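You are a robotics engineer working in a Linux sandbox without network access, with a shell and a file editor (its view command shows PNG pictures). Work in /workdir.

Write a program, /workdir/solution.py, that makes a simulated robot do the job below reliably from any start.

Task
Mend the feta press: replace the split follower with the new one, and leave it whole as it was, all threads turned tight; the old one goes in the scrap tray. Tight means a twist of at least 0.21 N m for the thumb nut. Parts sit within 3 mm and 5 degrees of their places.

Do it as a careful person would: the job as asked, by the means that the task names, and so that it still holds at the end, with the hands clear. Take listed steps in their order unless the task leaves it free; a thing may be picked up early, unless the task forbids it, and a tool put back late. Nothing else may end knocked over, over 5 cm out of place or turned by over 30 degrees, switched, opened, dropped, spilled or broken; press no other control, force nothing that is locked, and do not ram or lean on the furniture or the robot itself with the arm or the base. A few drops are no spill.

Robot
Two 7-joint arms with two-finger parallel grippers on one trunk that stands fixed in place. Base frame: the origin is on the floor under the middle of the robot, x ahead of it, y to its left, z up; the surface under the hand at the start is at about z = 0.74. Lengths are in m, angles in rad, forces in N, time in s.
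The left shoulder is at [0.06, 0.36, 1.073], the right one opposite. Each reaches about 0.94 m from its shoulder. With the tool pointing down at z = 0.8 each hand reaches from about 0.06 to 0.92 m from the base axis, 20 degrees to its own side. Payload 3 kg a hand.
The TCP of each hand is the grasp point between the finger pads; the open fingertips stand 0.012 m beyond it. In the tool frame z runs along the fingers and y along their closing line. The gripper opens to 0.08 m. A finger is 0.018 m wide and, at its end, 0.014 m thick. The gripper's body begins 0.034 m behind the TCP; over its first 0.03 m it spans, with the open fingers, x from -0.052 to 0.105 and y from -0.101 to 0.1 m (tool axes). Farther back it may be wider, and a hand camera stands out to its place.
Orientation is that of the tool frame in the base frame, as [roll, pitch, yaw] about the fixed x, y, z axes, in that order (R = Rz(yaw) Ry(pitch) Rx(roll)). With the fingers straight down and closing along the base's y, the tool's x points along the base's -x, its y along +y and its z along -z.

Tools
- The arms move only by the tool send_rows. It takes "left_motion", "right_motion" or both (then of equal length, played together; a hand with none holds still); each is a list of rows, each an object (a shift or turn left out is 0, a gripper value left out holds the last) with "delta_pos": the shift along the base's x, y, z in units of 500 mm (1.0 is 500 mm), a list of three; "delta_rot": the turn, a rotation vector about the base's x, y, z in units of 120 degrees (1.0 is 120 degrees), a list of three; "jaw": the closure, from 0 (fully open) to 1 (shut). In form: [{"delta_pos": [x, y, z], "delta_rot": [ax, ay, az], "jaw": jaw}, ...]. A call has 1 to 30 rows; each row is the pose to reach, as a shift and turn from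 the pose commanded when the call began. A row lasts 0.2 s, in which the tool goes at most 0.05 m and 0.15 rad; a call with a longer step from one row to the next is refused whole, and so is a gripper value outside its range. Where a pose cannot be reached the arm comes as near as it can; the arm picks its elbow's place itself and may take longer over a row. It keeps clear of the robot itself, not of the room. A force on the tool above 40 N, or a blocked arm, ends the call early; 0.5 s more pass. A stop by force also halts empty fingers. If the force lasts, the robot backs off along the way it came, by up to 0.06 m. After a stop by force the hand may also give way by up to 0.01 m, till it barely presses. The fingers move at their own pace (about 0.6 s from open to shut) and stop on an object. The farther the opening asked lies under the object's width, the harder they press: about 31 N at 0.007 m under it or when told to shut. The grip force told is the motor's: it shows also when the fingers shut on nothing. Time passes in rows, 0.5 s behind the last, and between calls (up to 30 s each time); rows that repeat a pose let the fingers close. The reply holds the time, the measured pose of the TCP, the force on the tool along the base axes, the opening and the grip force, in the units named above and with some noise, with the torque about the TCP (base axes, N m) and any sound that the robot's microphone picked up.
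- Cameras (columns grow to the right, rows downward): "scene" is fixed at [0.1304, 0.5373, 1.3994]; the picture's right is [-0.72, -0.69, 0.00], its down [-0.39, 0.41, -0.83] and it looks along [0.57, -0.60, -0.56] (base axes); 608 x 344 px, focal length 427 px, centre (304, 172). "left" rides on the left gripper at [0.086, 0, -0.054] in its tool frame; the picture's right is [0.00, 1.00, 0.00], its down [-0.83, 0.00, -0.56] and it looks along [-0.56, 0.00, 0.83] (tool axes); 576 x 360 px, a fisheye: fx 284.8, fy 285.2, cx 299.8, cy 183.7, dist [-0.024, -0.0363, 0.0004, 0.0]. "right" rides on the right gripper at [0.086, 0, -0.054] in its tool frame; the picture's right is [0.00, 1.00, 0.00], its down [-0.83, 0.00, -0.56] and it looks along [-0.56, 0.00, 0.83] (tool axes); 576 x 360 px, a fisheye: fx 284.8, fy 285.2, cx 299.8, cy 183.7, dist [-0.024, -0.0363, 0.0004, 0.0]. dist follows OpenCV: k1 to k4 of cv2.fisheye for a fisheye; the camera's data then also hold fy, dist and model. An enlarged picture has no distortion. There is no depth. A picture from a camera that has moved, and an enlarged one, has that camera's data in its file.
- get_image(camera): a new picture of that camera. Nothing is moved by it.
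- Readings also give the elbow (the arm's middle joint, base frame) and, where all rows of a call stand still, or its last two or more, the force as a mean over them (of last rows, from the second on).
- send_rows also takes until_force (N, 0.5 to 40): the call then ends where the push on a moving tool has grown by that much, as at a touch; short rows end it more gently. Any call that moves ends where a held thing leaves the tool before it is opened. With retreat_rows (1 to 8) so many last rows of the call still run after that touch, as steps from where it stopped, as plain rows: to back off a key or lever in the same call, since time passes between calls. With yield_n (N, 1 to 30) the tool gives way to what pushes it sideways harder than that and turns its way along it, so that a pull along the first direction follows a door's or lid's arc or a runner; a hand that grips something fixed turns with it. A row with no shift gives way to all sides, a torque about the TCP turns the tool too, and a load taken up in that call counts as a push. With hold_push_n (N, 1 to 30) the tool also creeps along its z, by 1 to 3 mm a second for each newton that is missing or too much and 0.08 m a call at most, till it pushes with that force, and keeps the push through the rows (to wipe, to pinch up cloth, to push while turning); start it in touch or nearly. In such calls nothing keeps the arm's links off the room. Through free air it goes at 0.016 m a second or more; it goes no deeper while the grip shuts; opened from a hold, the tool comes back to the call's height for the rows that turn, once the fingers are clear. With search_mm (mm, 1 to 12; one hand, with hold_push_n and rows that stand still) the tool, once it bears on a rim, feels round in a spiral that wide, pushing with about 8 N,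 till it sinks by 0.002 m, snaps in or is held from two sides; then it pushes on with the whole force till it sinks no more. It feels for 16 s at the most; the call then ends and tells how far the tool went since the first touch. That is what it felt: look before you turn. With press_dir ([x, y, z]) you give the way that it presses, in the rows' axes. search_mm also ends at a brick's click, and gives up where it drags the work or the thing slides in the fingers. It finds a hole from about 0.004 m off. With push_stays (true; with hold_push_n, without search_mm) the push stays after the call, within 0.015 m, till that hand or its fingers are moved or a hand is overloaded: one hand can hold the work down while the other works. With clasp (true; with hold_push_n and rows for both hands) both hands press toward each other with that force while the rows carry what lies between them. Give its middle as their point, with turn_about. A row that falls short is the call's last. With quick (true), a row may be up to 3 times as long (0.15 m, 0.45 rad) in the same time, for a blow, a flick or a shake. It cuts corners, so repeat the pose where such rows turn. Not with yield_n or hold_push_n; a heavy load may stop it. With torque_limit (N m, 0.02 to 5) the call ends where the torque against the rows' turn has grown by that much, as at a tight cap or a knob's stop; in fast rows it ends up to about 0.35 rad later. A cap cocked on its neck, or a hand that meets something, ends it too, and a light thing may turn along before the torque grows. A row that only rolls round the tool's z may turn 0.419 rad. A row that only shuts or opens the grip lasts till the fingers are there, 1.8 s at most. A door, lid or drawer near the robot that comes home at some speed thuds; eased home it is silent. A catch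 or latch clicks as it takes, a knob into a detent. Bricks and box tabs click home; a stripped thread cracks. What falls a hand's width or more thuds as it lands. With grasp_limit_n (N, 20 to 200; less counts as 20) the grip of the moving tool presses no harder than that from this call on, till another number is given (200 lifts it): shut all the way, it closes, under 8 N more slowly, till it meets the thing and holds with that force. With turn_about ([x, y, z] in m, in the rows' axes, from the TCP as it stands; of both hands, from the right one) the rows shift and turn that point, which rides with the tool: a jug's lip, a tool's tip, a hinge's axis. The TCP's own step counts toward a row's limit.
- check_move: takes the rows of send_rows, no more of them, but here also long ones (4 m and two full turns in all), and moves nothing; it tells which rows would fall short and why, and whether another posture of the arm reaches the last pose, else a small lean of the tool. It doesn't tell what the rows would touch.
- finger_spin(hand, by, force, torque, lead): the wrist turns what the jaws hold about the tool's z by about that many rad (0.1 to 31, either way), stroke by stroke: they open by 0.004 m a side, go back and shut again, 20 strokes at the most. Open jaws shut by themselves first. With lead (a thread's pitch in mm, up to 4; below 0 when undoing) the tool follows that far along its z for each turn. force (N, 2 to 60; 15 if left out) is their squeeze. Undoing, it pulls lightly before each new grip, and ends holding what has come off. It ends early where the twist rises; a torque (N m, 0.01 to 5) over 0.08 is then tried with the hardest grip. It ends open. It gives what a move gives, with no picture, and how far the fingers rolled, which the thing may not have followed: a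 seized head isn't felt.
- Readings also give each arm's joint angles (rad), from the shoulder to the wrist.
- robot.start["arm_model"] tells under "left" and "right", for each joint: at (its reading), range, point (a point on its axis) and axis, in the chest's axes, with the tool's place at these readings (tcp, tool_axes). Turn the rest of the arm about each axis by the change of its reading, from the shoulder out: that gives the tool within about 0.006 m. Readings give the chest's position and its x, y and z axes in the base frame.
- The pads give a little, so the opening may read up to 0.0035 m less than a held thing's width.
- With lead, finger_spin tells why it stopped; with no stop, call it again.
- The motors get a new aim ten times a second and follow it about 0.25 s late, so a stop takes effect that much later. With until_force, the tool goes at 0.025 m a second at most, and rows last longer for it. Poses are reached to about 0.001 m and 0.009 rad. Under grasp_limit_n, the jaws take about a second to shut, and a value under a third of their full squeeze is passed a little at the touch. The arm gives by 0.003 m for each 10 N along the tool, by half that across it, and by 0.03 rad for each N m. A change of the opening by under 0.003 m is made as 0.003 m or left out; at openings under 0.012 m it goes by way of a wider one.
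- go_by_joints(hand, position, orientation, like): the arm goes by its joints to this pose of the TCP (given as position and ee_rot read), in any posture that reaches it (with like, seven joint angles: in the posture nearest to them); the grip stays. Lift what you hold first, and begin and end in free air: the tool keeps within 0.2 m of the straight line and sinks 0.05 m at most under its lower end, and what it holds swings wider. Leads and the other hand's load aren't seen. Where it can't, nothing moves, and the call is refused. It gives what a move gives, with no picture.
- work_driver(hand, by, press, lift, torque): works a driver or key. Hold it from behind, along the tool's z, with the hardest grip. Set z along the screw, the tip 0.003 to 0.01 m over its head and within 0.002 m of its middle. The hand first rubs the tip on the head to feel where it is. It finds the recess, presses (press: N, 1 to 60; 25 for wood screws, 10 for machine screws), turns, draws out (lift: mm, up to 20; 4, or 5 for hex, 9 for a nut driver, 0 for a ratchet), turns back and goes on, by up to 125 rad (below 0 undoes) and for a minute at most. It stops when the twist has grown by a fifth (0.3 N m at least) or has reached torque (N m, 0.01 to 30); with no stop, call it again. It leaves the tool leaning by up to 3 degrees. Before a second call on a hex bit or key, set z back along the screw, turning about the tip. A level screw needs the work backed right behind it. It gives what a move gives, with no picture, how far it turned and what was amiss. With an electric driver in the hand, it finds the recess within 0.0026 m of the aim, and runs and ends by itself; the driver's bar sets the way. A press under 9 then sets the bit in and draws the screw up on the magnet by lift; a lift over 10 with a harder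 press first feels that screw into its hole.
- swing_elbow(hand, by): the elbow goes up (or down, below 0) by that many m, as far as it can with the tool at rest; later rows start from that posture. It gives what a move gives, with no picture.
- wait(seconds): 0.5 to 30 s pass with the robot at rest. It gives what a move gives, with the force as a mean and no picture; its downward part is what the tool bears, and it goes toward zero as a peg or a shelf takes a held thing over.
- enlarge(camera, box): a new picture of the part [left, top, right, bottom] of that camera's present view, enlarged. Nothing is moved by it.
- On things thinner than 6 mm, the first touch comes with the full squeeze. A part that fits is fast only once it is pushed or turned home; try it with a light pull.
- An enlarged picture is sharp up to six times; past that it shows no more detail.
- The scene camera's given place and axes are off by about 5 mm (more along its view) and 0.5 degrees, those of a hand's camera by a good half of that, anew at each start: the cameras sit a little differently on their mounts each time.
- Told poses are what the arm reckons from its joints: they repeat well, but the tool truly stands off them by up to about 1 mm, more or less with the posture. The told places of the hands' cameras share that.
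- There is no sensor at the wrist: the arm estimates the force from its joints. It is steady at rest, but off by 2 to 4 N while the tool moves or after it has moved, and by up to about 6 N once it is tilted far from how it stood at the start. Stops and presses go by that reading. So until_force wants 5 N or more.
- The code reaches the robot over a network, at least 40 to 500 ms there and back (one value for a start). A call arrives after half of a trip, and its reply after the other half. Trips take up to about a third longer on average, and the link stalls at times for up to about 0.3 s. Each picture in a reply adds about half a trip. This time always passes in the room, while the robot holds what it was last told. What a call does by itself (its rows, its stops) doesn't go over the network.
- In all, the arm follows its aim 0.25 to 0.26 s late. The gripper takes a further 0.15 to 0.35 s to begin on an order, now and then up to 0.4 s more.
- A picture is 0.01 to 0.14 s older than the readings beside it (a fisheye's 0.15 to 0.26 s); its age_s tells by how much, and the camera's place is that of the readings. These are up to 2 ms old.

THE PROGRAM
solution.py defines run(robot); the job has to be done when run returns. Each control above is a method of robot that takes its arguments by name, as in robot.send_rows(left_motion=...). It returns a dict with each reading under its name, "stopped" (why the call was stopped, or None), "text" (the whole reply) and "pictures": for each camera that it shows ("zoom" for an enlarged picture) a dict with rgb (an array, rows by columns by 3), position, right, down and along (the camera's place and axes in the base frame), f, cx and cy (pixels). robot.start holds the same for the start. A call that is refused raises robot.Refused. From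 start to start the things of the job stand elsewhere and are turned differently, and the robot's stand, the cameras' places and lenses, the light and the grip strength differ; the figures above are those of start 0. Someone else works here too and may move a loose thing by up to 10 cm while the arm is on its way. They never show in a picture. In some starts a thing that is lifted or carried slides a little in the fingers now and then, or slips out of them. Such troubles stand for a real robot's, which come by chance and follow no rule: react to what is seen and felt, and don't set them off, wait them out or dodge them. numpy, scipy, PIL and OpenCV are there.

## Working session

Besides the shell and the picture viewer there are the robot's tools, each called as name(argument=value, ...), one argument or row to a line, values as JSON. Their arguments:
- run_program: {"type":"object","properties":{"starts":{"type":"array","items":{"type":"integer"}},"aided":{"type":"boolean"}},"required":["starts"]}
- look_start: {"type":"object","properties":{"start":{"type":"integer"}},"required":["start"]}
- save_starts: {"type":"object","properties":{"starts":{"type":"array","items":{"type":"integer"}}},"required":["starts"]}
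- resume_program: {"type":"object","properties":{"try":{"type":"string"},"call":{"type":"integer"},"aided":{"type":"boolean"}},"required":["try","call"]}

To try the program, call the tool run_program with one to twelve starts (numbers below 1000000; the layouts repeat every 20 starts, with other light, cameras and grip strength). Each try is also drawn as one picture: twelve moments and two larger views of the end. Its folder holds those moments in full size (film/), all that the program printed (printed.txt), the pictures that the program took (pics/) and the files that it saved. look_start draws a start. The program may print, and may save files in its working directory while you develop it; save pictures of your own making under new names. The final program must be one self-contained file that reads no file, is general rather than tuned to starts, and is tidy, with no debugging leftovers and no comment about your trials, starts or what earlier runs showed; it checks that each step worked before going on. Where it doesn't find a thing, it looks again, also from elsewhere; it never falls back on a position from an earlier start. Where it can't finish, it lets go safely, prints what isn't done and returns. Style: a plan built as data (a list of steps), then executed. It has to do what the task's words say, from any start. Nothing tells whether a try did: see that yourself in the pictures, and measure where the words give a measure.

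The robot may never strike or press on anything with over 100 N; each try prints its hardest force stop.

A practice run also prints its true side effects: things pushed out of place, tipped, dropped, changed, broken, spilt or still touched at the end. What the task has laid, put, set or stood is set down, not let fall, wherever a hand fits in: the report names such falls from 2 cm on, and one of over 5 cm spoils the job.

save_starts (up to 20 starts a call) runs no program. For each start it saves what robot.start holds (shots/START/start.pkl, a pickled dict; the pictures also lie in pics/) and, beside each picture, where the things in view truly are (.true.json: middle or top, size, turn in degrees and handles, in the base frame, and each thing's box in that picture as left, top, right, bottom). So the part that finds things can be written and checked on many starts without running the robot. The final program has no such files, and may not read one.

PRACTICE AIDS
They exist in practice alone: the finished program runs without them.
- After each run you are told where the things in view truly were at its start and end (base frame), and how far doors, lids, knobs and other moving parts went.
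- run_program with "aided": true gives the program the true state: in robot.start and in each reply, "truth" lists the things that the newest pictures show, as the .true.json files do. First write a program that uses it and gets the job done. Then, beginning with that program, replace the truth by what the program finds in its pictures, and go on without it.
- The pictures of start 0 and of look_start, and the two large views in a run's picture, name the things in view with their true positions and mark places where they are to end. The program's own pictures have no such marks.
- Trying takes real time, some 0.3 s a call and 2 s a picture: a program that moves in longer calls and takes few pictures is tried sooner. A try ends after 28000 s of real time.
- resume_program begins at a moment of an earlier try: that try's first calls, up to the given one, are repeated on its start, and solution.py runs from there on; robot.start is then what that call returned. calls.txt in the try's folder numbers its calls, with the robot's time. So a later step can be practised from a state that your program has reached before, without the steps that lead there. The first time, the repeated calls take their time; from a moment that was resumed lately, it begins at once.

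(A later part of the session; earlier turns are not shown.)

```bash
cd /workdir; awk '/STEP run_down right/,/STEP tighten right/' runs/012_start8/log.txt | grep -v steady | cut -c1-170
```

```text
 607.5 STEP run_down right nut 0.0
 609.1   #374 r n2  [608.7, -125.9, 954.7] y-0.00 e [0.0, 0.2, -0.3] F [0.0, 0.2, -3.5] Tz -0.2 w38.2 j7 0.06 
 612.0   #375 r n8 o51 [428.5, -307.5, 955.1] y-0.00 e [-0.0, 0.2, 0.1] F [0.2, -0.4, -2.9] Tz -0.06 w51.1 j7 -0.26 
 614.3   #376 r n5  [428.4, -307.3, 796.5] y-0.00 e [-0.1, 0.4, -0.5] F [-0.9, -0.2, -1.9] Tz 0.01 w51.1 j7 0.70 
 614.3  GAUGE 107_r_right_nut OK 0.84 [428.4, -307.2, 741.2] d [-0.0, 0.5, 0.2] yaw 22.5 tilt 0.6  TRUE d[-1.5, -0.2, 1.2] tilt 0
 617.4   #378 r n10  [428.0, -307.1, 755.7] y-0.00 e [-0.5, 0.0, 0.5] F [-1.4, -1.8, -1.2] Tz -0.1 w51.1 j7 0.93 
 617.4  GAUGE 108_r_right_nut OK 0.79 [428.2, -307.4, 740.7] d [-0.2, -0.2, -0.6] yaw 22.5 tilt 0.6  TRUE d[-1.8, -0.4, 0.7] tilt 0
 618.9   #380 r n2  [428.2, -307.2, 754.8] y-0.00 e [-0.1, 0.2, 0.1] F [-1.5, -1.9, -0.6] Tz -0.03 w51.1 j7 0.94 
 620.3   #381 r n0 o0 [428.1, -307.2, 754.8] y-0.00 e [-0.2, 0.2, 0.1] F [-2.0, -1.8, -0.6] Tz -0.03 w29.2 j7 0.94 
 621.6   #382 r n3  [427.5, -307.8, 768.8] y-0.00 e [-0.8, -0.4, -0.9] F [-1.6, 0.5, -2.6] Tz -0.08 w29.2 j7 0.86 
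 621.6  GAUGE 109_r_right_nut OK 0.74 [427.9, -308.3, 754.5] d [0.3, -0.5, -0.2] yaw 22.5 tilt 0.3 grip [-0.4, -0.5, 14.3] TRUE d[-1.1, -0.3, 0.5] tilt 0
 624.6   #384 r n6  [428.4, -306.8, 957.2] y-0.00 e [0.1, 0.6, 0.2] F [-0.6, -1.0, -2.4] Tz -0.1 w29.2 j7 -0.28 
 627.0   #385 r n8  [610.5, -126.2, 956.7] y-0.00 e [0.6, 0.5, -0.3] F [-0.8, -2.0, -3.1] Tz -0.19 w29.2 j7 0.04 
 628.1   #386 r n2  [609.9, -126.6, 942.9] y-0.00 e [-0.0, 0.1, -0.1] F [-1.0, 0.0, -0.9] Tz -0.03 w29.2 j7 0.03 
 628.1  GAUGE 110_r_right_stud OK 0.79 [610.0, -126.9, 907.0] d [0.1, -0.1, 0.0] yaw 4.0 tilt 0.0  
 628.1  GAUGE 111_r_right_nut OK 0.75 [610.7, -127.3, 928.6] d [0.4, -0.2, -0.0] yaw 22.6 tilt 0.4 grip [-0.8, -0.7, 14.3] TRUE d[-0.3, -0.3, 0.6] tilt 0
 629.9   #389 r n2  [609.4, -126.2, 924.1] y-0.00 e [0.2, -0.0, -0.3] F [-0.1, 0.4, -1.6] Tz 0.02 w29.2 j7 0.01 
 631.6   #390 r n10  [609.6, -125.9, 922.7] y0.00 e [0.0, 0.0, 0.0] F [-1.3, 0.6, -0.7] Tz 0.02 w29.2 j7 0.01 STOP stopped in row 5 (right hand): the force on the tool ch
 632.7   #391 r n2  [609.6, -126.0, 924.4] y0.00 e [0.0, -0.1, 0.0] F [-0.9, -0.6, -3.2] Tz -0.11 w29.2 j7 0.01 
 632.7  GAUGE 112_r_right_nut OK 0.73 [610.2, -126.7, 909.7] d [-0.1, -0.0, -0.4] yaw 22.6 tilt 0.3 grip [-0.7, -0.7, 14.7] TRUE d[-0.7, -0.7, 0.7] tilt 0
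 634.1   #393 r n2  [608.2, -125.9, 924.2] y-0.00 e [0.1, 0.2, -0.5] F [0.5, -0.9, -3.5] Tz -0.12 w29.2 j7 0.01 
 637.0   #394 r n10  [606.9, -126.4, 917.9] y0.00 e [0.0, 0.0, 0.0] F [-0.7, -1.0, -0.4] Tz -0.15 w29.2 j7 0.00 STOP stopped in row 10 (right hand): the force on the tool
 638.1   #395 r n0 o47 [606.9, -126.3, 917.9] y0.00 e [0.0, 0.1, 0.0] F [-0.8, -0.9, -0.6] Tz -0.15 w47.2 j7 0.00 
 639.5   #396 r n4  [607.5, -126.0, 959.8] y0.00 e [0.6, 0.4, -0.1] F [-1.3, -0.6, -2.4] Tz -0.15 w47.2 j7 0.04 
 639.5  GAUGE 113_r_right_nut OK 0.83 [607.3, -126.8, 903.7] d [-0.3, 0.3, 0.5] yaw 22.6 tilt 0.4  TRUE d[-1.7, 0.2, 1.7] tilt 0
 641.3   #398 r n2 o51 [608.1, -126.8, 959.4] y-0.00 e [0.7, 0.0, -0.3] F [-0.2, -0.8, -2.6] Tz -0.16 w51.1 j7 0.04 
 641.3  GAUGE 114_r_right_nut OK 0.82 [607.1, -126.9, 904.0] d [-0.1, -0.1, 0.3] yaw 22.6 tilt 0.5  TRUE d[-1.8, 0.1, 2.0] tilt 0
 644.3   #400 r n10  [607.8, -126.7, 918.2] y-0.00 e [0.5, 0.2, 0.2] F [-0.2, -0.2, -0.6] Tz 0.0 w51.1 j7 -0.01 
 644.3  GAUGE 115_r_right_nut OK 0.82 [606.9, -126.6, 903.6] d [-0.2, 0.3, -0.4] yaw 22.6 tilt 0.5  TRUE d[-2.0, 0.4, 1.6] tilt 0
 645.8   #402 r n2  [607.8, -126.5, 917.1] y-0.00 e [0.7, 0.1, -0.5] F [0.4, -0.9, -0.5] Tz 0.01 w51.1 j7 -0.01 
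 646.9   #403 r n2  [606.9, -126.7, 918.0] y-0.00 e [-0.2, -0.1, 0.4] F [0.2, -0.5, -2.3] Tz 0.01 w51.1 j7 -0.01 
 649.5   #404 r n7 o43 [607.3, -126.5, 918.3] y2.74 e [0.2, 0.1, 0.7] F [-0.5, 0.1, -1.2] Tz -0.08 w43.2 j7 -2.53 
 649.5  GAUGE 116_r_right_nut OK 0.80 [608.7, -128.2, 903.8] d [1.8, -1.5, 0.1] yaw 22.6 tilt 0.8  TRUE d[-0.4, -1.2, 1.8] tilt 0
 653.4   #406 r n10 o0 [606.9, -128.2, 917.2] y-1.19 e [-0.2, -1.6, 0.4] F [-0.6, -4.7, -1.6] Tz -0.1 w31.7 j7 1.02 
 656.9   #407 r n10 o43 [606.6, -126.2, 917.6] y2.58 e [-0.5, 0.4, 0.8] F [-1.6, 0.2, -2.2] Tz -0.1 w42.5 j7 -2.42 
 656.9  GAUGE 117_r_right_nut OK 0.76 [606.7, -129.3, 903.0] d [-2.1, -1.1, -0.7] yaw 22.6 tilt 0.8  TRUE d[-0.5, -1.3, 1.0] tilt 0
 660.6   #409 r n10 o0 [606.8, -128.8, 915.8] y-1.34 e [-0.3, -2.2, -0.3] F [-1.1, -8.8, -3.9] Tz -0.15 w29.2 j7 1.16 
 664.9   #410 r n10 o43 [606.8, -126.6, 916.0] y2.56 e [-0.3, 0.0, -0.1] F [0.0, -0.8, -2.0] Tz -0.04 w43.2 j7 -2.42 
 664.9  GAUGE 118_r_right_nut OK 0.78 [606.7, -128.7, 902.8] d [0.0, 0.6, -0.2] yaw 22.6 tilt 0.7  TRUE d[-0.4, -0.7, 1.8] tilt 0
 668.8   #412 r n10 o0 [606.3, -127.5, 915.0] y-1.36 e [-0.8, -0.9, -0.3] F [-1.0, -3.2, -2.3] Tz -0.13 w29.2 j7 1.17 
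 671.8   #413 r n10 o43 [607.7, -126.3, 915.1] y2.56 e [0.6, 0.3, -0.2] F [0.0, -0.2, -1.4] Tz -0.04 w43.2 j7 -2.41 
 671.8  GAUGE 119_r_right_nut OK 0.77 [606.5, -129.0, 901.3] d [-0.2, -0.2, -1.4] yaw 22.6 tilt 1.0  TRUE d[-0.6, -0.9, 1.3] tilt 0
 675.9   #415 r n10 o0 [606.6, -127.5, 913.9] y-1.37 e [-0.5, -0.9, -0.6] F [-2.4, -3.4, -0.1] Tz -0.05 w29.2 j7 1.18 
 679.2   #416 r n10 o43 [607.5, -126.2, 914.5] y2.55 e [0.4, 0.4, 0.0] F [-0.4, -0.4, -1.5] Tz -0.12 w43.2 j7 -2.41 
 679.2  GAUGE 120_r_right_nut OK 0.77 [605.6, -129.6, 900.5] d [-0.9, -0.7, -0.8] yaw 22.6 tilt 0.7  TRUE d[-1.5, -1.6, 1.5] tilt 0
 683.0   #418 r n10 o0 [606.6, -128.1, 913.1] y-1.37 e [-0.5, -1.5, -0.6] F [-1.5, -5.2, 0.6] Tz -0.01 w29.2 j7 1.17 
 686.7   #419 r n10 o43 [606.7, -126.0, 913.7] y2.55 e [-0.4, 0.6, -0.0] F [-1.3, 0.2, -1.5] Tz 0.04 w43.2 j7 -2.41 
 686.7  GAUGE 121_r_right_nut OK 0.76 [606.5, -129.0, 900.0] d [0.9, 0.7, -0.5] yaw 22.6 tilt 0.7  TRUE d[-0.6, -0.9, 2.0] tilt 0
 690.6   #421 r n10 o0 [606.6, -128.1, 912.7] y-1.38 e [-0.5, -1.5, -0.2] F [-2.1, -4.3, -1.2] Tz -0.1 w29.2 j7 1.18 
 694.3   #422 r n10 o43 [606.8, -125.9, 913.4] y2.55 e [-0.3, 0.7, 0.5] F [-1.8, -0.7, -1.9] Tz -0.1 w43.2 j7 -2.42 
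 694.3  GAUGE 122_r_right_nut OK 0.77 [606.2, -128.9, 899.0] d [-0.3, 0.0, -1.0] yaw 22.6 tilt 0.6  TRUE d[-0.9, -0.9, 1.0] tilt 0
 698.4   #424 r n10 o0 [606.7, -128.7, 912.1] y-1.38 e [-0.4, -2.1, -0.1] F [-2.9, -4.1, -1.9] Tz -0.04 w29.2 j7 1.18 
 702.0   #425 r n10 o43 [607.3, -125.8, 911.9] y2.55 e [0.2, 0.8, -0.3] F [0.2, -0.8, -1.8] Tz -0.05 w43.2 j7 -2.41 
 702.0  GAUGE 123_r_right_nut OK 0.74 [606.8, -130.5, 898.8] d [0.6, -1.6, -0.2] yaw 22.6 tilt 0.8  TRUE d[-0.3, -2.5, 1.8] tilt 0
 705.9   #427 r n10 o0 [607.1, -127.9, 911.0] y-1.38 e [0.0, -1.3, -0.4] F [-0.9, -3.3, -1.5] Tz -0.12 w29.2 j7 1.18 
 709.5   #428 r n10 o43 [607.4, -126.7, 911.1] y2.55 e [0.3, -0.1, -0.3] F [-1.5, -0.5, -2.4] Tz 0.05 w43.2 j7 -2.42 
 709.5  GAUGE 124_r_right_nut OK 0.76 [606.8, -129.6, 898.4] d [0.0, 0.9, -0.4] yaw 22.6 tilt 0.8  TRUE d[-0.3, -1.6, 2.4] tilt 0
 713.4   #430 r n10 o0 [606.7, -128.3, 910.7] y-1.38 e [-0.4, -1.7, 0.1] F [-1.4, -3.9, -3.1] Tz -0.1 w29.2 j7 1.17 
 716.6   #431 r n10 o43 [606.8, -126.2, 910.2] y2.54 e [-0.3, 0.4, -0.4] F [-1.1, -0.7, -1.4] Tz -0.05 w43.2 j7 -2.42 
 716.6  GAUGE 125_r_right_nut OK 0.74 [606.5, -129.1, 897.2] d [-0.3, 0.5, -1.2] yaw 22.6 tilt 0.7  TRUE d[-0.6, -1.1, 2.2] tilt 0
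 720.7   #433 r n10 o0 [606.5, -128.1, 909.0] y-1.39 e [-0.6, -1.5, -0.8] F [-0.9, -3.6, -2.6] Tz -0.02 w29.2 j7 1.18 
 724.4   #434 r n10 o43 [607.7, -126.8, 909.8] y2.54 e [0.6, -0.2, -0.0] F [-0.5, -0.1, -4.1] Tz -0.19 w43.2 j7 -2.43 
 724.4  GAUGE 126_r_right_nut OK 0.76 [606.5, -129.4, 896.7] d [0.0, -0.3, -0.5] yaw 22.6 tilt 0.6  TRUE d[-0.6, -1.4, 1.7] tilt 0
 728.2   #436 r n10 o0 [606.3, -127.7, 908.8] y-1.39 e [-0.8, -1.1, -0.2] F [-2.1, -5.4, 0.3] Tz -0.06 w29.2 j7 1.18 
 732.1   #437 r n10 o43 [607.2, -127.0, 908.8] y2.53 e [0.1, -0.4, -0.2] F [-1.1, -1.7, -1.6] Tz -0.12 w43.2 j7 -2.42 
 732.1  GAUGE 127_r_right_nut OK 0.75 [606.3, -128.8, 895.5] d [-0.2, 0.6, -1.3] yaw 22.6 tilt 0.6  TRUE d[-0.8, -0.7, 1.5] tilt 0
 735.1   #439 r n6 o0 [606.7, -128.1, 908.3] y0.23 e [-0.4, -1.5, -0.3] F [-2.5, -3.1, -2.8] Tz -0.07 w29.2 j7 -0.33 
 736.4   #440 r n0 o43 [606.9, -126.4, 908.4] y0.23 e [-0.2, 0.2, -0.2] F [-1.2, -1.0, -0.9] Tz -0.1 w43.2 j7 -0.33 
 737.7   #441 r n3  [606.8, -126.5, 948.6] y0.23 e [-0.3, 0.1, 0.0] F [-1.1, -0.3, -2.2] Tz 0.0 w43.2 j7 -0.28 
 737.7 STEP run_down left nut 0.0012
 738.7   #442 r n2  [606.5, -126.5, 955.1] y0.23 e [-0.6, 0.1, 0.1] F [0.3, -1.1, -3.2] Tz -0.18 w43.2 j7 -0.28 
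 741.6   #443 r n11  [419.9, -459.7, 1049.3] y0.00 e [-0.1, 0.3, -0.7] F [0.3, 0.6, -2.1] Tz -0.05 w43.2 j7 -0.71 
 745.0   #444 l n9 o51 [387.8, 170.9, 955.0] y0.00 e [-1.0, -0.8, -0.0] F [-1.1, 1.2, -0.1] Tz -0.04 w50.8 j7 -0.05 
 746.7   #445 l n5  [388.0, 171.3, 796.3] y0.00 e [-0.8, -0.4, -0.4] F [-1.4, 1.0, 1.1] Tz -0.06 w50.8 j7 -0.28 
 746.7  GAUGE 128_l_left_nut OK 0.78 [388.4, 172.2, 740.5] d [-0.2, 0.4, -0.2] yaw -162.4 tilt 0.8  TRUE d[-2.5, 0.2, 0.5] tilt 0
 749.8   #447 l n10  [387.7, 172.3, 753.9] y0.00 e [-0.9, 0.2, -0.6] F [-1.3, 1.0, 1.7] Tz -0.06 w50.8 j7 -0.44 
 749.8  GAUGE 129_l_left_nut OK 0.80 [388.7, 172.0, 740.2] d [0.3, -0.3, -0.3] yaw -162.4 tilt 0.6  TRUE d[-2.2, -0.1, 0.2] tilt 0
 751.2   #449 l n2  [388.5, 171.5, 754.0] y0.00 e [-0.4, -0.4, -0.2] F [-1.5, 1.0, 1.6] Tz -0.11 w50.8 j7 -0.44 
 753.0   #450 l n0 o0 [388.5, 171.5, 753.9] y0.00 e [-0.4, -0.4, -0.3] F [-1.5, 0.8, 1.6] Tz -0.12 w29.2 j7 -0.44 
 754.2   #451 l n3  [387.9, 171.2, 768.6] y0.00 e [-1.0, -0.7, -0.6] F [-0.9, -0.1, -0.2] Tz -0.27 w29.2 j7 -0.39 
 754.2  GAUGE 130_l_left_nut OK 0.76 [388.3, 171.2, 754.9] d [0.1, 0.0, -0.0] yaw -162.5 tilt 0.4 grip [-0.4, 0.0, 13.7] TRUE d[-1.7, 0.2, -0.1] tilt 0
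 756.6   #453 l n6  [388.2, 171.6, 956.4] y0.00 e [-0.7, -0.3, -0.6] F [-0.1, 0.8, -0.7] Tz -0.13 w29.2 j7 -0.04 
 758.8   #454 l n8  [595.9, 20.3, 956.7] y0.00 e [-0.3, -0.0, -0.3] F [-1.8, -0.2, -1.6] Tz -0.21 w29.2 j7 0.13 
 759.9   #455 l n2  [596.0, 20.3, 942.7] y0.00 e [-0.2, -0.0, -0.3] F [-1.9, 0.0, -1.0] Tz -0.01 w29.2 j7 0.12 
 759.9  GAUGE 131_l_left_stud OK 0.75 [597.8, 21.6, 907.0] d [1.5, 1.2, 0.0] yaw 4.0 tilt 0.0  
 759.9  GAUGE 132_l_left_nut OK 0.76 [596.7, 20.0, 928.8] d [0.3, -0.3, -0.2] yaw -162.5 tilt 0.6 grip [-0.7, -0.3, 13.9] TRUE d[-1.3, 0.0, -0.2] tilt 0
 761.7   #458 l n2  [596.6, 21.7, 923.7] y0.00 e [-0.5, -0.1, -0.2] F [-0.9, 1.3, 0.5] Tz -0.3 w29.2 j7 0.10 
 762.8   #459 l n2  [596.5, 21.6, 923.7] y0.00 e [-0.6, -0.2, -0.2] F [-1.0, 1.3, 0.7] Tz -0.29 w29.2 j7 0.10 
 763.8   #460 l n2  [596.5, 21.6, 923.7] y0.00 e [-0.6, -0.2, -0.2] F [-0.9, 1.3, 0.5] Tz -0.29 w29.2 j7 0.10 
 766.5   #461 l n10  [596.6, 22.1, 915.9] y0.00 e [-0.5, 0.3, -0.0] F [-1.8, 1.4, -0.3] Tz -0.13 w29.2 j7 0.10 
 767.7   #462 l n0 o47 [597.3, 21.5, 915.9] y0.00 e [0.2, -0.3, -0.0] F [-0.8, 0.3, -0.2] Tz -0.01 w47.2 j7 0.09 
 769.2   #463 l n4  [597.1, 22.3, 957.4] y0.00 e [0.0, 0.5, -0.5] F [-0.6, 1.2, -0.1] Tz -0.18 w47.2 j7 0.12 
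 769.2  GAUGE 133_l_left_nut OK 0.83 [597.1, 22.0, 902.4] d [-0.2, 0.2, 0.4] yaw -162.5 tilt 0.9  TRUE d[-1.8, -0.1, 0.4] tilt 0
 770.9   #465 l n2 o51 [597.1, 22.4, 958.3] y0.00 e [-0.2, 0.5, -0.1] F [-0.4, 0.6, -0.1] Tz -0.19 w51.1 j7 0.12 
 770.9  GAUGE 134_l_left_nut OK 0.83 [597.0, 22.1, 902.5] d [-0.1, 0.1, 0.1] yaw -162.5 tilt 0.8  TRUE d[-1.9, 0.1, 0.5] tilt 0
 774.0   #467 l n10  [597.0, 22.1, 917.0] y0.00 e [-0.2, 0.1, 0.5] F [-0.5, -0.3, 1.3] Tz -0.09 w51.1 j7 0.10 
 774.0  GAUGE 135_l_left_nut OK 0.81 [596.8, 22.2, 902.0] d [-0.2, 0.1, -0.5] yaw -162.5 tilt 0.7  TRUE d[-2.1, 0.1, -0.0] tilt 0
 775.4   #469 l n2  [596.9, 22.1, 916.1] y0.00 e [-0.0, -0.0, 0.1] F [-0.6, 0.0, 1.4] Tz 0.03 w51.1 j7 0.09 
 777.3   #470 l n3 o43 [596.6, 22.3, 915.8] y1.08 e [-0.3, 0.2, -0.2] F [1.0, -0.3, 0.5] Tz -0.04 w43.2 j7 1.11 
 777.3  GAUGE 136_l_left_nut OK 0.80 [596.3, 20.7, 901.5] d [-0.5, -1.5, -0.5] yaw -162.5 tilt 0.8  TRUE d[-2.7, -1.2, -0.5] tilt 0
 781.7   #472 l n10 o0 [596.8, 22.5, 915.2] y-2.84 e [-0.1, 0.4, 0.0] F [-1.3, -0.9, -1.0] Tz -0.14 w29.2 j7 -2.51 
 785.0   #473 l n10 o43 [597.3, 22.1, 915.2] y0.84 e [0.4, -0.0, 0.0] F [0.4, -0.1, -0.8] Tz 0.02 w43.2 j7 0.86 
 785.0  GAUGE 137_l_left_nut OK 0.81 [595.7, 22.7, 901.6] d [-0.6, 2.0, 0.1] yaw -162.5 tilt 0.8  TRUE d[-2.3, 0.8, -0.4] tilt 0
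 789.0   #475 l n10 o0 [597.3, 22.5, 914.8] y-3.08 e [0.4, 0.4, 0.4] F [0.3, 0.8, 0.5] Tz -0.09 w31.0 j7 -2.76 
 792.3   #476 l n10 o43 [597.0, 22.1, 914.4] y0.86 e [0.1, -0.0, -0.0] F [-0.9, 0.8, -0.2] Tz -0.11 w42.8 j7 0.85 
 792.3  GAUGE 138_l_left_nut OK 0.80 [595.8, 22.0, 900.8] d [0.1, -0.6, -0.8] yaw -162.5 tilt 0.9  TRUE d[-2.1, 0.1, -0.2] tilt 0
 796.4   #478 l n10 o0 [597.4, 22.3, 913.4] y-3.07 e [0.5, 0.2, -0.2] F [-0.6, -0.4, 0.2] Tz -0.05 w31.0 j7 -2.79 
 799.6   #479 l n10 o43 [597.1, 22.6, 913.6] y0.89 e [0.2, 0.5, -0.0] F [0.3, 1.1, -0.2] Tz -0.2 w42.8 j7 0.89 
 799.6  GAUGE 139_l_left_nut OK 0.81 [596.1, 21.3, 899.5] d [0.3, -0.7, -1.3] yaw -162.5 tilt 0.8  TRUE d[-1.8, -0.6, -0.5] tilt 0
 803.5   #481 l n10 o0 [597.7, 22.3, 912.9] y-3.03 e [0.8, 0.2, 0.0] F [1.5, 2.5, 1.1] Tz -0.05 w29.2 j7 -2.75 
 806.9   #482 l n10 o43 [597.2, 22.2, 912.9] y0.90 e [0.3, 0.1, 0.0] F [-0.6, 1.3, -0.1] Tz -0.09 w43.2 j7 0.88 
 806.9  GAUGE 140_l_left_nut OK 0.80 [595.2, 20.9, 899.2] d [-0.9, -0.4, -0.3] yaw -162.5 tilt 0.7  TRUE d[-2.8, -1.1, 0.2] tilt 0
 810.8   #484 l n10 o0 [597.5, 22.2, 912.3] y-3.03 e [0.6, 0.1, 0.2] F [0.9, 2.8, 0.7] Tz -0.2 w29.2 j7 -2.76 
 813.9   #485 l n10 o43 [596.5, 22.0, 912.1] y0.91 e [-0.4, -0.1, 0.0] F [-1.2, 1.4, -0.6] Tz -0.24 w43.2 j7 0.90 
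 813.9  GAUGE 141_l_left_nut OK 0.82 [596.1, 21.9, 898.0] d [1.0, 1.0, -1.2] yaw -162.5 tilt 0.7  TRUE d[-1.8, -0.1, 0.0] tilt 0
 817.7   #487 l n10 o0 [598.1, 22.3, 911.5] y-3.02 e [1.2, 0.2, 0.2] F [1.9, 3.2, -1.5] Tz 0.0 w29.2 j7 -2.74 
 820.8   #488 l n10 o43 [597.6, 22.6, 910.9] y0.90 e [0.7, 0.5, -0.4] F [-1.4, 1.0, -0.5] Tz -0.18 w43.2 j7 0.89 
 820.8  GAUGE 142_l_left_nut OK 0.81 [595.7, 21.5, 896.9] d [-0.5, -0.4, -1.1] yaw -162.5 tilt 0.7  TRUE d[-2.3, -0.4, -1.1] tilt 0
 825.1   #490 l n9 o0 [597.4, 22.3, 910.9] y-2.09 e [0.0, 0.0, 0.0] F [-1.8, 0.6, 0.9] Tz -0.38 w29.2 j7 -1.90 STOP stopped in row 10 (left hand): the torque grew by the 
 826.2   #491 l n0 o43 [597.4, 22.4, 910.9] y-2.09 e [0.0, 0.1, 0.0] F [-1.4, 0.3, 0.5] Tz -0.21 w43.2 j7 -1.90 
 827.4   #492 l n3  [597.2, 21.9, 950.7] y-2.09 e [-0.2, -0.4, -0.2] F [0.2, 0.3, -0.8] Tz 0.02 w43.2 j7 -1.87 
 827.4 STEP tighten left nut
 828.5   #493 l n2  [597.0, 22.1, 955.0] y-2.09 e [-0.4, -0.2, -0.0] F [0.5, 0.1, -1.3] Tz -0.08 w43.2 j7 -1.86 
 832.8   #494 l n16 o51 [595.4, 21.7, 955.1] y0.00 e [-0.4, 0.1, 0.1] F [0.1, 1.0, 0.1] Tz 0.0 w51.1 j7 0.06 
 833.9   #495 l n2  [595.8, 21.8, 952.9] y0.00 e [-0.0, 0.2, 0.0] F [-0.1, 1.2, -0.1] Tz 0.04 w51.1 j7 0.06 
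 833.9  GAUGE 143_l_left_nut OK 0.82 [595.6, 22.4, 897.5] d [-0.1, 0.9, 0.6] yaw -162.5 tilt 1.0  TRUE d[-2.3, 0.3, 0.5] tilt 0
 836.9   #497 l n10  [596.1, 22.3, 911.6] y0.00 e [0.3, 0.0, 0.1] F [-2.3, -0.3, 0.8] Tz -0.03 w51.1 j7 0.03 
 836.9  GAUGE 144_l_left_nut OK 0.80 [595.9, 22.1, 896.7] d [0.3, -0.3, -0.8] yaw -162.5 tilt 0.7  TRUE d[-2.0, 0.1, -0.3] tilt 0
 838.4   #499 l n2  [596.1, 22.4, 910.7] y0.00 e [0.1, 0.4, 0.0] F [-2.2, 0.0, 0.8] Tz -0.05 w51.1 j7 0.03 
 840.5   #500 l n3 o43 [596.3, 21.8, 910.7] y1.15 e [0.3, -0.2, 0.0] F [-1.7, 2.0, -0.8] Tz -0.14 w43.6 j7 1.13 
 840.5  GAUGE 145_l_left_nut OK 0.77 [596.2, 22.0, 897.4] d [0.3, -0.1, 0.7] yaw -162.5 tilt 0.7  TRUE d[-1.8, 0.1, 0.4] tilt 0
 842.3   #502 l n0 o0 [596.4, 21.5, 910.4] y1.15 e [0.4, -0.5, -0.3] F [1.3, -1.6, -1.1] Tz -0.14 w30.2 j7 1.12 
 843.2   #503 l n1  [596.6, 21.9, 910.4] y1.07 e [0.6, -0.1, -0.3] F [-1.0, 1.2, -1.0] Tz -0.13 w29.5 j7 1.05 
 844.0   #504 l n1  [596.3, 21.6, 910.3] y0.99 e [0.3, -0.4, -0.4] F [-1.4, 0.4, -1.6] Tz 0.06 w29.5 j7 0.99 
 844.9   #505 l n1  [596.2, 21.7, 910.3] y0.91 e [0.2, -0.3, -0.3] F [-0.6, 0.9, -1.7] Tz 0.14 w29.5 j7 0.91 
 845.8   #506 l n1  [596.2, 21.8, 910.3] y0.83 e [0.2, -0.2, -0.3] F [-0.5, 1.3, -0.6] Tz 0.2 w29.9 j7 0.83 
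 847.3   #507 l n1  [596.4, 22.1, 910.3] y0.75 e [0.4, 0.1, -0.3] F [0.0, 2.8, 0.6] Tz 0.02 w30.2 j7 0.75 
 852.2   #511 l n0 o43 [596.4, 22.1, 910.3] y0.75 e [0.4, 0.1, -0.3] F [0.9, 2.2, -0.3] Tz -0.12 w43.2 j7 0.74 
 855.7  WRING 0.09 [([0.602, -0.053, 0.828], -86.0), ([0.597, 0.022, 0.905], 117.0), ([0.607, -0.127, 0.901], -53.0)]
 857.0   #516 l n1 o43 [595.7, 21.5, 910.3] y0.88 e [-0.3, -0.5, -0.3] F [0.9, 1.6, -0.1] Tz -0.12 w43.2 j7 0.87 
 857.0  GAUGE 146_l_left_nut OK 0.80 [595.8, 21.9, 896.9] d [-0.3, -0.1, -0.5] yaw -162.5 tilt 0.7  TRUE d[-1.1, -0.0, -0.1] tilt 0
 858.9   #518 l n0 o0 [595.9, 21.5, 910.5] y0.88 e [-0.1, -0.5, -0.1] F [0.4, 1.5, -0.1] Tz -0.31 w29.5 j7 0.87 
 859.8   #519 l n1  [596.0, 21.7, 910.5] y0.80 e [-0.0, -0.3, -0.1] F [-0.9, 1.2, -0.5] Tz 0.23 w29.5 j7 0.81 
 860.6   #520 l n1  [595.9, 21.8, 910.5] y0.72 e [-0.1, -0.2, -0.1] F [-2.7, 2.5, 1.2] Tz 0.28 w29.2 j7 0.73 
 861.5   #521 l n1  [595.9, 21.9, 910.5] y0.64 e [-0.1, -0.1, -0.1] F [0.1, 1.0, -0.8] Tz 0.25 w29.2 j7 0.66 
 863.0   #522 l n1  [595.9, 22.0, 910.5] y0.56 e [-0.1, -0.0, -0.1] F [-2.0, 0.3, -0.4] Tz 0.0 w29.9 j7 0.57 
 867.5   #526 l n0 o43 [595.8, 22.3, 910.7] y0.56 e [-0.2, 0.3, 0.1] F [-1.1, 0.2, -1.7] Tz -0.15 w42.5 j7 0.57 
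 871.0  WRING 0.12 [([0.602, -0.053, 0.828], -86.0), ([0.597, 0.022, 0.905], 102.0), ([0.607, -0.127, 0.901], -53.0)]
 872.3   #531 l n1 o43 [595.8, 22.2, 910.8] y0.57 e [-0.2, 0.2, 0.2] F [-1.2, 0.2, -1.8] Tz -0.14 w42.5 j7 0.57 
 872.3  GAUGE 147_l_left_nut OK 0.78 [595.5, 22.2, 896.8] d [-0.4, 0.3, -0.1] yaw -162.5 tilt 0.7  TRUE d[-1.4, 0.2, -0.2] tilt 0
 874.2   #533 l n0 o0 [595.8, 22.2, 910.8] y0.57 e [-0.2, 0.2, 0.2] F [-0.9, -0.1, -1.6] Tz 0.0 w29.5 j7 0.58 
 875.7   #534 l n1  [596.0, 22.4, 910.8] y0.49 e [-0.0, 0.4, 0.3] F [-1.2, 0.4, -1.0] Tz 0.01 w29.9 j7 0.50 
 876.5   #535 l n1  [595.9, 22.5, 910.8] y0.41 e [-0.1, 0.5, 0.3] F [-0.8, 1.9, -0.7] Tz 0.26 w30.2 j7 0.43 
 881.3   #539 l n0 o43 [595.9, 22.4, 910.8] y0.41 e [-0.1, 0.4, 0.3] F [-1.1, 0.7, -0.6] Tz 0.03 w42.8 j7 0.42 
 884.8  WRING 0.12 [([0.602, -0.053, 0.828], -86.0), ([0.597, 0.022, 0.905], 96.0), ([0.607, -0.127, 0.901], -53.0)]
 886.2   #544 l n2 o43 [595.5, 22.2, 910.3] y1.16 e [-0.5, 0.2, -0.2] F [-1.2, 0.9, 0.6] Tz -0.04 w42.8 j7 1.15 
 886.2  GAUGE 148_l_left_nut OK 0.77 [595.8, 21.9, 897.2] d [0.3, -0.3, 0.5] yaw -162.5 tilt 0.7  TRUE d[-1.2, -0.0, 0.2] tilt 0
 888.1   #546 l n0 o0 [596.2, 22.0, 910.6] y1.16 e [0.2, -0.0, 0.1] F [-0.5, 0.9, 0.9] Tz 0.08 w30.2 j7 1.15 
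 889.5   #547 l n1  [596.2, 22.2, 910.6] y1.08 e [0.2, 0.2, 0.1] F [-0.5, 0.6, 1.3] Tz 0.04 w30.6 j7 1.07 
 890.3   #548 l n1  [596.1, 22.1, 910.6] y1.00 e [0.1, 0.1, 0.1] F [-0.9, 1.2, 0.7] Tz 0.07 w31.0 j7 1.00 
 894.9   #552 l n0 o43 [596.0, 22.3, 910.6] y1.00 e [-0.0, 0.3, 0.1] F [-1.3, 0.9, 0.1] Tz -0.13 w42.8 j7 0.99 
 898.4  WRING 0.05 [([0.602, -0.052, 0.828], -86.0), ([0.597, 0.022, 0.905], 93.0), ([0.607, -0.127, 0.901], -53.0)]
 899.7   #557 l n1 o43 [596.0, 22.0, 910.6] y0.89 e [-0.0, -0.0, 0.1] F [-0.3, 0.2, 0.0] Tz -0.06 w42.8 j7 0.88 
 899.7  GAUGE 149_l_left_nut OK 0.81 [595.2, 22.1, 896.7] d [-0.6, 0.2, -0.5] yaw -162.5 tilt 0.7  TRUE d[-1.7, 0.2, -0.3] tilt 0
 902.1   #559 l n0 o0 [595.9, 22.1, 910.5] y0.89 e [-0.1, 0.1, 0.0] F [-0.1, 0.2, 0.1] Tz -0.05 w31.7 j7 0.88 
 903.0   #560 l n1  [595.9, 22.2, 910.5] y0.81 e [-0.1, 0.2, 0.0] F [-0.6, 0.6, -1.0] Tz 0.1 w31.7 j7 0.81 
 903.8   #561 l n1  [595.9, 22.3, 910.5] y0.73 e [-0.1, 0.3, 0.0] F [-0.8, 1.4, -0.5] Tz -0.08 w31.7 j7 0.73 
 904.7   #562 l n1  [595.7, 22.3, 910.4] y0.65 e [-0.3, 0.3, -0.0] F [0.0, 0.8, -0.8] Tz -0.02 w31.3 j7 0.66 
 905.5   #563 l n1  [595.6, 22.3, 910.4] y0.57 e [-0.4, 0.3, -0.0] F [-0.7, 1.0, -0.9] Tz -0.03 w30.6 j7 0.58 
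 906.9   #564 l n1  [595.4, 22.3, 910.4] y0.49 e [-0.6, 0.3, -0.0] F [-1.2, 1.2, -1.7] Tz -0.21 w29.9 j7 0.50 
 908.2   #565 l n1  [595.3, 22.4, 910.4] y0.41 e [-0.7, 0.4, 0.0] F [-0.6, 2.5, -1.3] Tz 0.13 w29.2 j7 0.43 
 909.1   #566 l n1  [595.5, 22.5, 910.3] y0.33 e [-0.5, 0.5, -0.1] F [-2.9, 4.4, -0.3] Tz 0.07 w29.5 j7 0.36 
 910.0   #567 l n1  [595.4, 22.6, 910.4] y0.25 e [-0.6, 0.6, 0.0] F [-2.7, 4.4, -1.1] Tz 0.2 w30.2 j7 0.28 
 914.7   #571 l n0 o43 [596.1, 21.6, 910.1] y0.25 e [0.1, -0.4, -0.3] F [-1.4, 1.9, -0.8] Tz -0.09 w43.2 j7 0.28 
 918.4  WRING 0.06 [([0.602, -0.052, 0.828], -86.0), ([0.597, 0.022, 0.905], 88.0), ([0.607, -0.127, 0.901], -53.0)]
 919.6   #576 l n1 o43 [596.4, 21.9, 910.9] y0.55 e [0.4, -0.1, 0.5] F [1.9, 0.3, 0.5] Tz -0.06 w43.2 j7 0.56 
 919.6  GAUGE 150_l_left_nut OK 0.78 [595.0, 22.4, 896.3] d [-0.2, 0.3, -0.4] yaw -162.5 tilt 0.9  TRUE d[-1.8, 0.4, -0.7] tilt 0
 922.1   #578 l n0 o0 [596.2, 22.4, 910.7] y0.55 e [0.2, 0.4, 0.3] F [4.7, 1.5, 0.3] Tz -0.04 w31.0 j7 0.56 
 922.9   #579 l n1  [596.0, 22.3, 910.7] y0.47 e [-0.0, 0.3, 0.4] F [2.0, 0.5, -1.1] Tz -0.28 w30.6 j7 0.48 
 924.5   #580 l n1  [595.7, 22.1, 910.9] y0.39 e [-0.3, 0.1, 0.6] F [0.9, 1.3, -0.5] Tz -0.15 w29.5 j7 0.41 
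 925.3   #581 l n1  [595.6, 22.2, 910.9] y0.31 e [-0.4, 0.2, 0.6] F [1.5, 1.0, -0.8] Tz 0.17 w29.5 j7 0.34 
 926.2   #582 l n1  [595.5, 22.2, 910.9] y0.23 e [-0.5, 0.2, 0.6] F [-0.2, 1.5, -1.2] Tz 0.26 w29.9 j7 0.27 
 927.0   #583 l n1  [596.1, 22.5, 910.9] y0.15 e [0.1, 0.5, 0.6] F [-2.2, 4.2, 0.2] Tz 0.33 w30.2 j7 0.19 
 931.7   #587 l n0 o43 [595.9, 21.6, 911.0] y0.15 e [-0.1, -0.4, 0.7] F [-0.1, 0.5, -1.1] Tz -0.16 w43.2 j7 0.18 
 935.1  WRING 0.30 [([0.602, -0.053, 0.828], -86.0), ([0.597, 0.022, 0.905], 84.0), ([0.607, -0.127, 0.901], -53.0)]
 936.2   #592 l n0 o43 [595.9, 21.7, 910.9] y0.15 e [-0.1, -0.3, 0.6] F [-0.2, 0.6, -1.1] Tz -0.16 w43.2 j7 0.18 
 937.5   #593 l n3  [596.1, 22.2, 950.8] y0.15 e [0.1, 0.2, 0.5] F [-1.6, 0.7, -1.4] Tz -0.16 w43.2 j7 0.20 
 937.5 STEP tighten right nut
```

```bash
cd /workdir; grep "MOUNT\|_r_right_nut" runs/012_start8/log.txt | head -32 | cut -c1-170; for s in 9 11 13 14 16 19; do echo == $s; grep "MOUNT" runs/012_start$s/log.txt; awk '/STEP run_down right/,/STEP run_down left/' runs/012_start$s/log.txt | grep "GAUGE.*right_nut" | sed 's/.*TRUE d//' | awk -F'[][,]' '{printf "%s ", $4} END {print ""}'; done
```

```text
  26.5  GAUGE 009_r_right_nut OK 0.80 [607.2, -129.3, 900.4] d [-3.2, -0.2, 5.4] yaw 4.5 tilt 0.2  TRUE d[-2.8, -1.3, 5.4] tilt 0
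  33.2  GAUGE 010_r_right_nut OK 0.81 [610.0, -126.7, 900.7] d [2.8, 2.6, 0.4] yaw 0.0 tilt 0.0  TRUE d[0.0, 1.3, 5.7] tilt 0
  36.8  GAUGE 011_r_right_nut OK 0.78 [610.1, -129.5, 900.5] d [2.9, -0.3, 0.1] yaw 0.0 tilt 0.0  TRUE d[0.1, -1.5, 5.5] tilt 0
  40.3  GAUGE 012_r_right_nut OK 0.79 [607.6, -129.9, 900.5] d [0.4, -0.7, 0.1] yaw 0.0 tilt 0.0  TRUE d[-2.4, -1.9, 5.5] tilt 0
  43.7  GAUGE 013_r_right_nut OK 0.79 [606.7, -127.6, 900.3] d [-0.5, 1.7, -0.1] yaw 0.0 tilt 0.0  TRUE d[-3.3, 0.4, 5.3] tilt 0
  46.7  GAUGE 014_r_right_nut OK 0.80 [607.6, -129.9, 900.5] d [0.4, -0.6, 0.2] yaw 0.0 tilt 0.0  TRUE d[-2.4, -1.9, 5.5] tilt 0
  51.0  GAUGE 015_r_right_nut OK 0.77 [609.5, -128.1, 901.4] d [2.3, 1.2, 1.1] yaw 0.0 tilt 0.0  TRUE d[-0.5, -0.1, 6.4] tilt 0
  51.0  MOUNT right [1.1, -0.8, 4.9, 8.4, 0.3, 2.4] [608.4, -128.2, 911.0]
  80.5  MOUNT left [2.8, -1.3, 0.3, 5.3, -3.0, 1.1] [596.5, 21.6, 911.0]
 214.4  GAUGE 041_r_right_nut OK 0.83 [608.3, -126.2, 895.4] d [0.5, 1.3, 0.3] yaw 4.3 tilt 0.4  TRUE d[-1.7, -0.2, 0.4] tilt 0
 217.5  GAUGE 042_r_right_nut OK 0.78 [608.7, -125.8, 894.8] d [0.5, 0.4, -0.6] yaw 4.3 tilt 0.4  TRUE d[-1.2, 0.2, -0.2] tilt 0
 221.7  GAUGE 043_r_right_nut OK 0.77 [608.2, -125.1, 895.5] d [-0.5, 0.7, 0.7] yaw 4.3 tilt 0.6  TRUE d[-1.7, 0.8, 0.5] tilt 0
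 230.2  GAUGE 044_r_right_nut OK 0.79 [606.8, -126.0, 896.2] d [-1.4, -0.8, 0.7] yaw 4.3 tilt 0.6  TRUE d[-2.1, 0.0, 0.2] tilt 0
 238.2  GAUGE 045_r_right_nut OK 0.79 [607.0, -126.3, 896.7] d [0.2, -0.4, 0.5] yaw 4.3 tilt 0.6  TRUE d[-1.9, -0.3, 0.7] tilt 0
 246.6  GAUGE 046_r_right_nut OK 0.80 [606.8, -126.4, 897.7] d [-0.2, -0.0, 1.1] yaw 4.3 tilt 0.6  TRUE d[-2.1, -0.4, 0.7] tilt 0
 255.1  GAUGE 047_r_right_nut OK 0.78 [607.0, -125.9, 898.5] d [0.2, 0.5, 0.8] yaw 4.3 tilt 0.6  TRUE d[-1.9, 0.1, 0.5] tilt 0
 263.4  GAUGE 048_r_right_nut OK 0.78 [606.7, -126.0, 899.3] d [-0.3, -0.1, 0.8] yaw 4.3 tilt 0.7  TRUE d[-2.2, -0.0, 0.3] tilt 0
 270.9  GAUGE 049_r_right_nut OK 0.79 [607.1, -126.3, 900.1] d [0.4, -0.2, 0.8] yaw 4.3 tilt 0.6  TRUE d[-1.8, -0.3, 1.1] tilt 0
 279.1  GAUGE 050_r_right_nut OK 0.80 [607.5, -127.3, 900.5] d [0.4, -1.0, 0.4] yaw 4.3 tilt 0.7  TRUE d[-1.4, -1.3, 0.5] tilt 0
 287.6  GAUGE 051_r_right_nut OK 0.79 [607.2, -126.8, 902.0] d [-0.3, 0.5, 1.4] yaw 4.3 tilt 0.5  TRUE d[-1.7, -0.8, 1.0] tilt 0
 295.6  GAUGE 052_r_right_nut OK 0.80 [607.4, -126.0, 902.1] d [0.2, 0.8, 0.1] yaw 4.3 tilt 0.7  TRUE d[-1.6, 0.0, 0.1] tilt 0
 303.6  GAUGE 053_r_right_nut OK 0.78 [607.1, -125.8, 902.3] d [-0.3, 0.2, 0.2] yaw 4.3 tilt 0.6  TRUE d[-1.9, 1.2, 0.3] tilt 0
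 316.7  GAUGE 054_r_right_nut OK 0.75 [607.4, -126.6, 930.4] d [0.6, -0.8, 0.2] yaw 4.3 tilt 0.6 grip [1.2, -0.5, 14.0] TRUE d[-1.5, -0.6, 0.4] tilt 0
 322.4  GAUGE 055_r_right_nut OK 0.75 [427.2, -307.8, 770.5] d [-0.4, 0.1, -0.2] yaw 22.5 tilt 0.4 grip [1.5, -0.4, 14.2] TRUE d[-1.7, 0.2, 0.5] tilt 0
 329.2  GAUGE 056_r_right_nut OK 0.84 [428.4, -307.7, 741.0] d [0.2, -0.3, 0.6] yaw 22.5 tilt 0.5  TRUE d[-1.5, -0.7, 1.0] tilt 0
 614.3  GAUGE 107_r_right_nut OK 0.84 [428.4, -307.2, 741.2] d [-0.0, 0.5, 0.2] yaw 22.5 tilt 0.6  TRUE d[-1.5, -0.2, 1.2] tilt 0
 617.4  GAUGE 108_r_right_nut OK 0.79 [428.2, -307.4, 740.7] d [-0.2, -0.2, -0.6] yaw 22.5 tilt 0.6  TRUE d[-1.8, -0.4, 0.7] tilt 0
 621.6  GAUGE 109_r_right_nut OK 0.74 [427.9, -308.3, 754.5] d [0.3, -0.5, -0.2] yaw 22.5 tilt 0.3 grip [-0.4, -0.5, 14.3] TRUE d[-1.1, -0.3, 0.5] tilt 0
 628.1  GAUGE 111_r_right_nut OK 0.75 [610.7, -127.3, 928.6] d [0.4, -0.2, -0.0] yaw 22.6 tilt 0.4 grip [-0.8, -0.7, 14.3] TRUE d[-0.3, -0.3, 0.6] tilt 0
 632.7  GAUGE 112_r_right_nut OK 0.73 [610.2, -126.7, 909.7] d [-0.1, -0.0, -0.4] yaw 22.6 tilt 0.3 grip [-0.7, -0.7, 14.7] TRUE d[-0.7, -0.7, 0.7] tilt 0
 639.5  GAUGE 113_r_right_nut OK 0.83 [607.3, -126.8, 903.7] d [-0.3, 0.3, 0.5] yaw 22.6 tilt 0.4  TRUE d[-1.7, 0.2, 1.7] tilt 0
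 641.3  GAUGE 114_r_right_nut OK 0.82 [607.1, -126.9, 904.0] d [-0.1, -0.1, 0.3] yaw 22.6 tilt 0.5  TRUE d[-1.8, 0.1, 2.0] tilt 0
== 9
  55.0  MOUNT right [-2.3, 0.7, -0.5, 9.1, -0.4, -0.3] [626.3, -94.9, 911.0]
  86.8  MOUNT left [0.8, 3.0, -0.5, 3.6, -0.7, -0.8] [613.4, 54.7, 911.0]
 0.1  -0.1  -0.2  -0.4  0.1  0.3  0.1  0.4  -0.7  -0.5  -0.5  -0.2  -1.1  -0.6  -0.3  -0.2  0.2  0.7  0.2  -0.1 
== 11
  54.5  MOUNT right [0.3, 1.8, 0.3, 2.8, -2.5, -4.0] [587.2, -120.8, 911.0]
  87.5  MOUNT left [-1.7, 3.8, 1.0, 7.3, -5.3, -0.6] [619.6, 24.9, 911.0]
 0.4  0.1  0.4  0.3  0.8  1.2  0.6  0.5  -0.0  -0.1  0.1  0.3  0.3  -0.1  -0.3  -0.0  0.4 
== 13
  50.6  MOUNT right [0.6, -0.9, 0.6, 4.4, 3.1, 6.2] [576.4, 56.6, 911.0]
  79.8  MOUNT left [2.6, 1.5, 1.3, 7.0, 0.9, 0.1] [572.2, 205.7, 911.0]
 0.9  0.3  -0.3  0.1  0.6  0.3  0.4  0.2  0.2  0.1  0.1  0.1  0.7  0.6  0.3  0.5  1.0  0.9  -0.6 
== 14
  53.0  MOUNT right [-0.9, 0.2, 0.1, 1.4, 4.2, 4.6] [599.3, -63.2, 911.0]
  83.9  MOUNT left [-1.7, -1.6, 4.2, 2.8, -3.5, -4.1] [621.9, 84.7, 911.0]
 0.5  0.4  -0.0  0.4  0.2  1.0  0.8  0.6  0.6  0.2  0.4  0.9  1.1  1.3  0.1  1.1  0.6  0.7 
== 16
  50.9  MOUNT right [-1.0, 4.0, -5.0, 6.9, 2.5, 5.5] [587.8, -123.4, 910.9]
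  79.4  MOUNT left [1.2, 0.4, -3.0, 2.9, 0.4, -0.9] [624.6, 22.6, 911.0]
 0.9  -0.0  0.4  0.1  0.1  -0.4  0.7  1.0  0.7  0.5  0.6  -0.3  0.2  0.2  0.7  0.2  0.4  -0.0  1.0  -0.6 
== 19
  58.3  MOUNT right [0.0, -0.1, 0.8, 7.1, -1.6, -1.1] [653.2, -150.6, 911.0]
  92.3  MOUNT left [2.7, 1.3, 2.0, 7.1, -2.3, -1.0] [676.2, -2.8, 911.0]
 0.5  0.0  -0.5  -0.2  -0.2  0.8  0.6  0.4  0.5  -0.2  -0.2  0.2  0.5  0.5  -0.1  -0.4  0.1  0.4 
```

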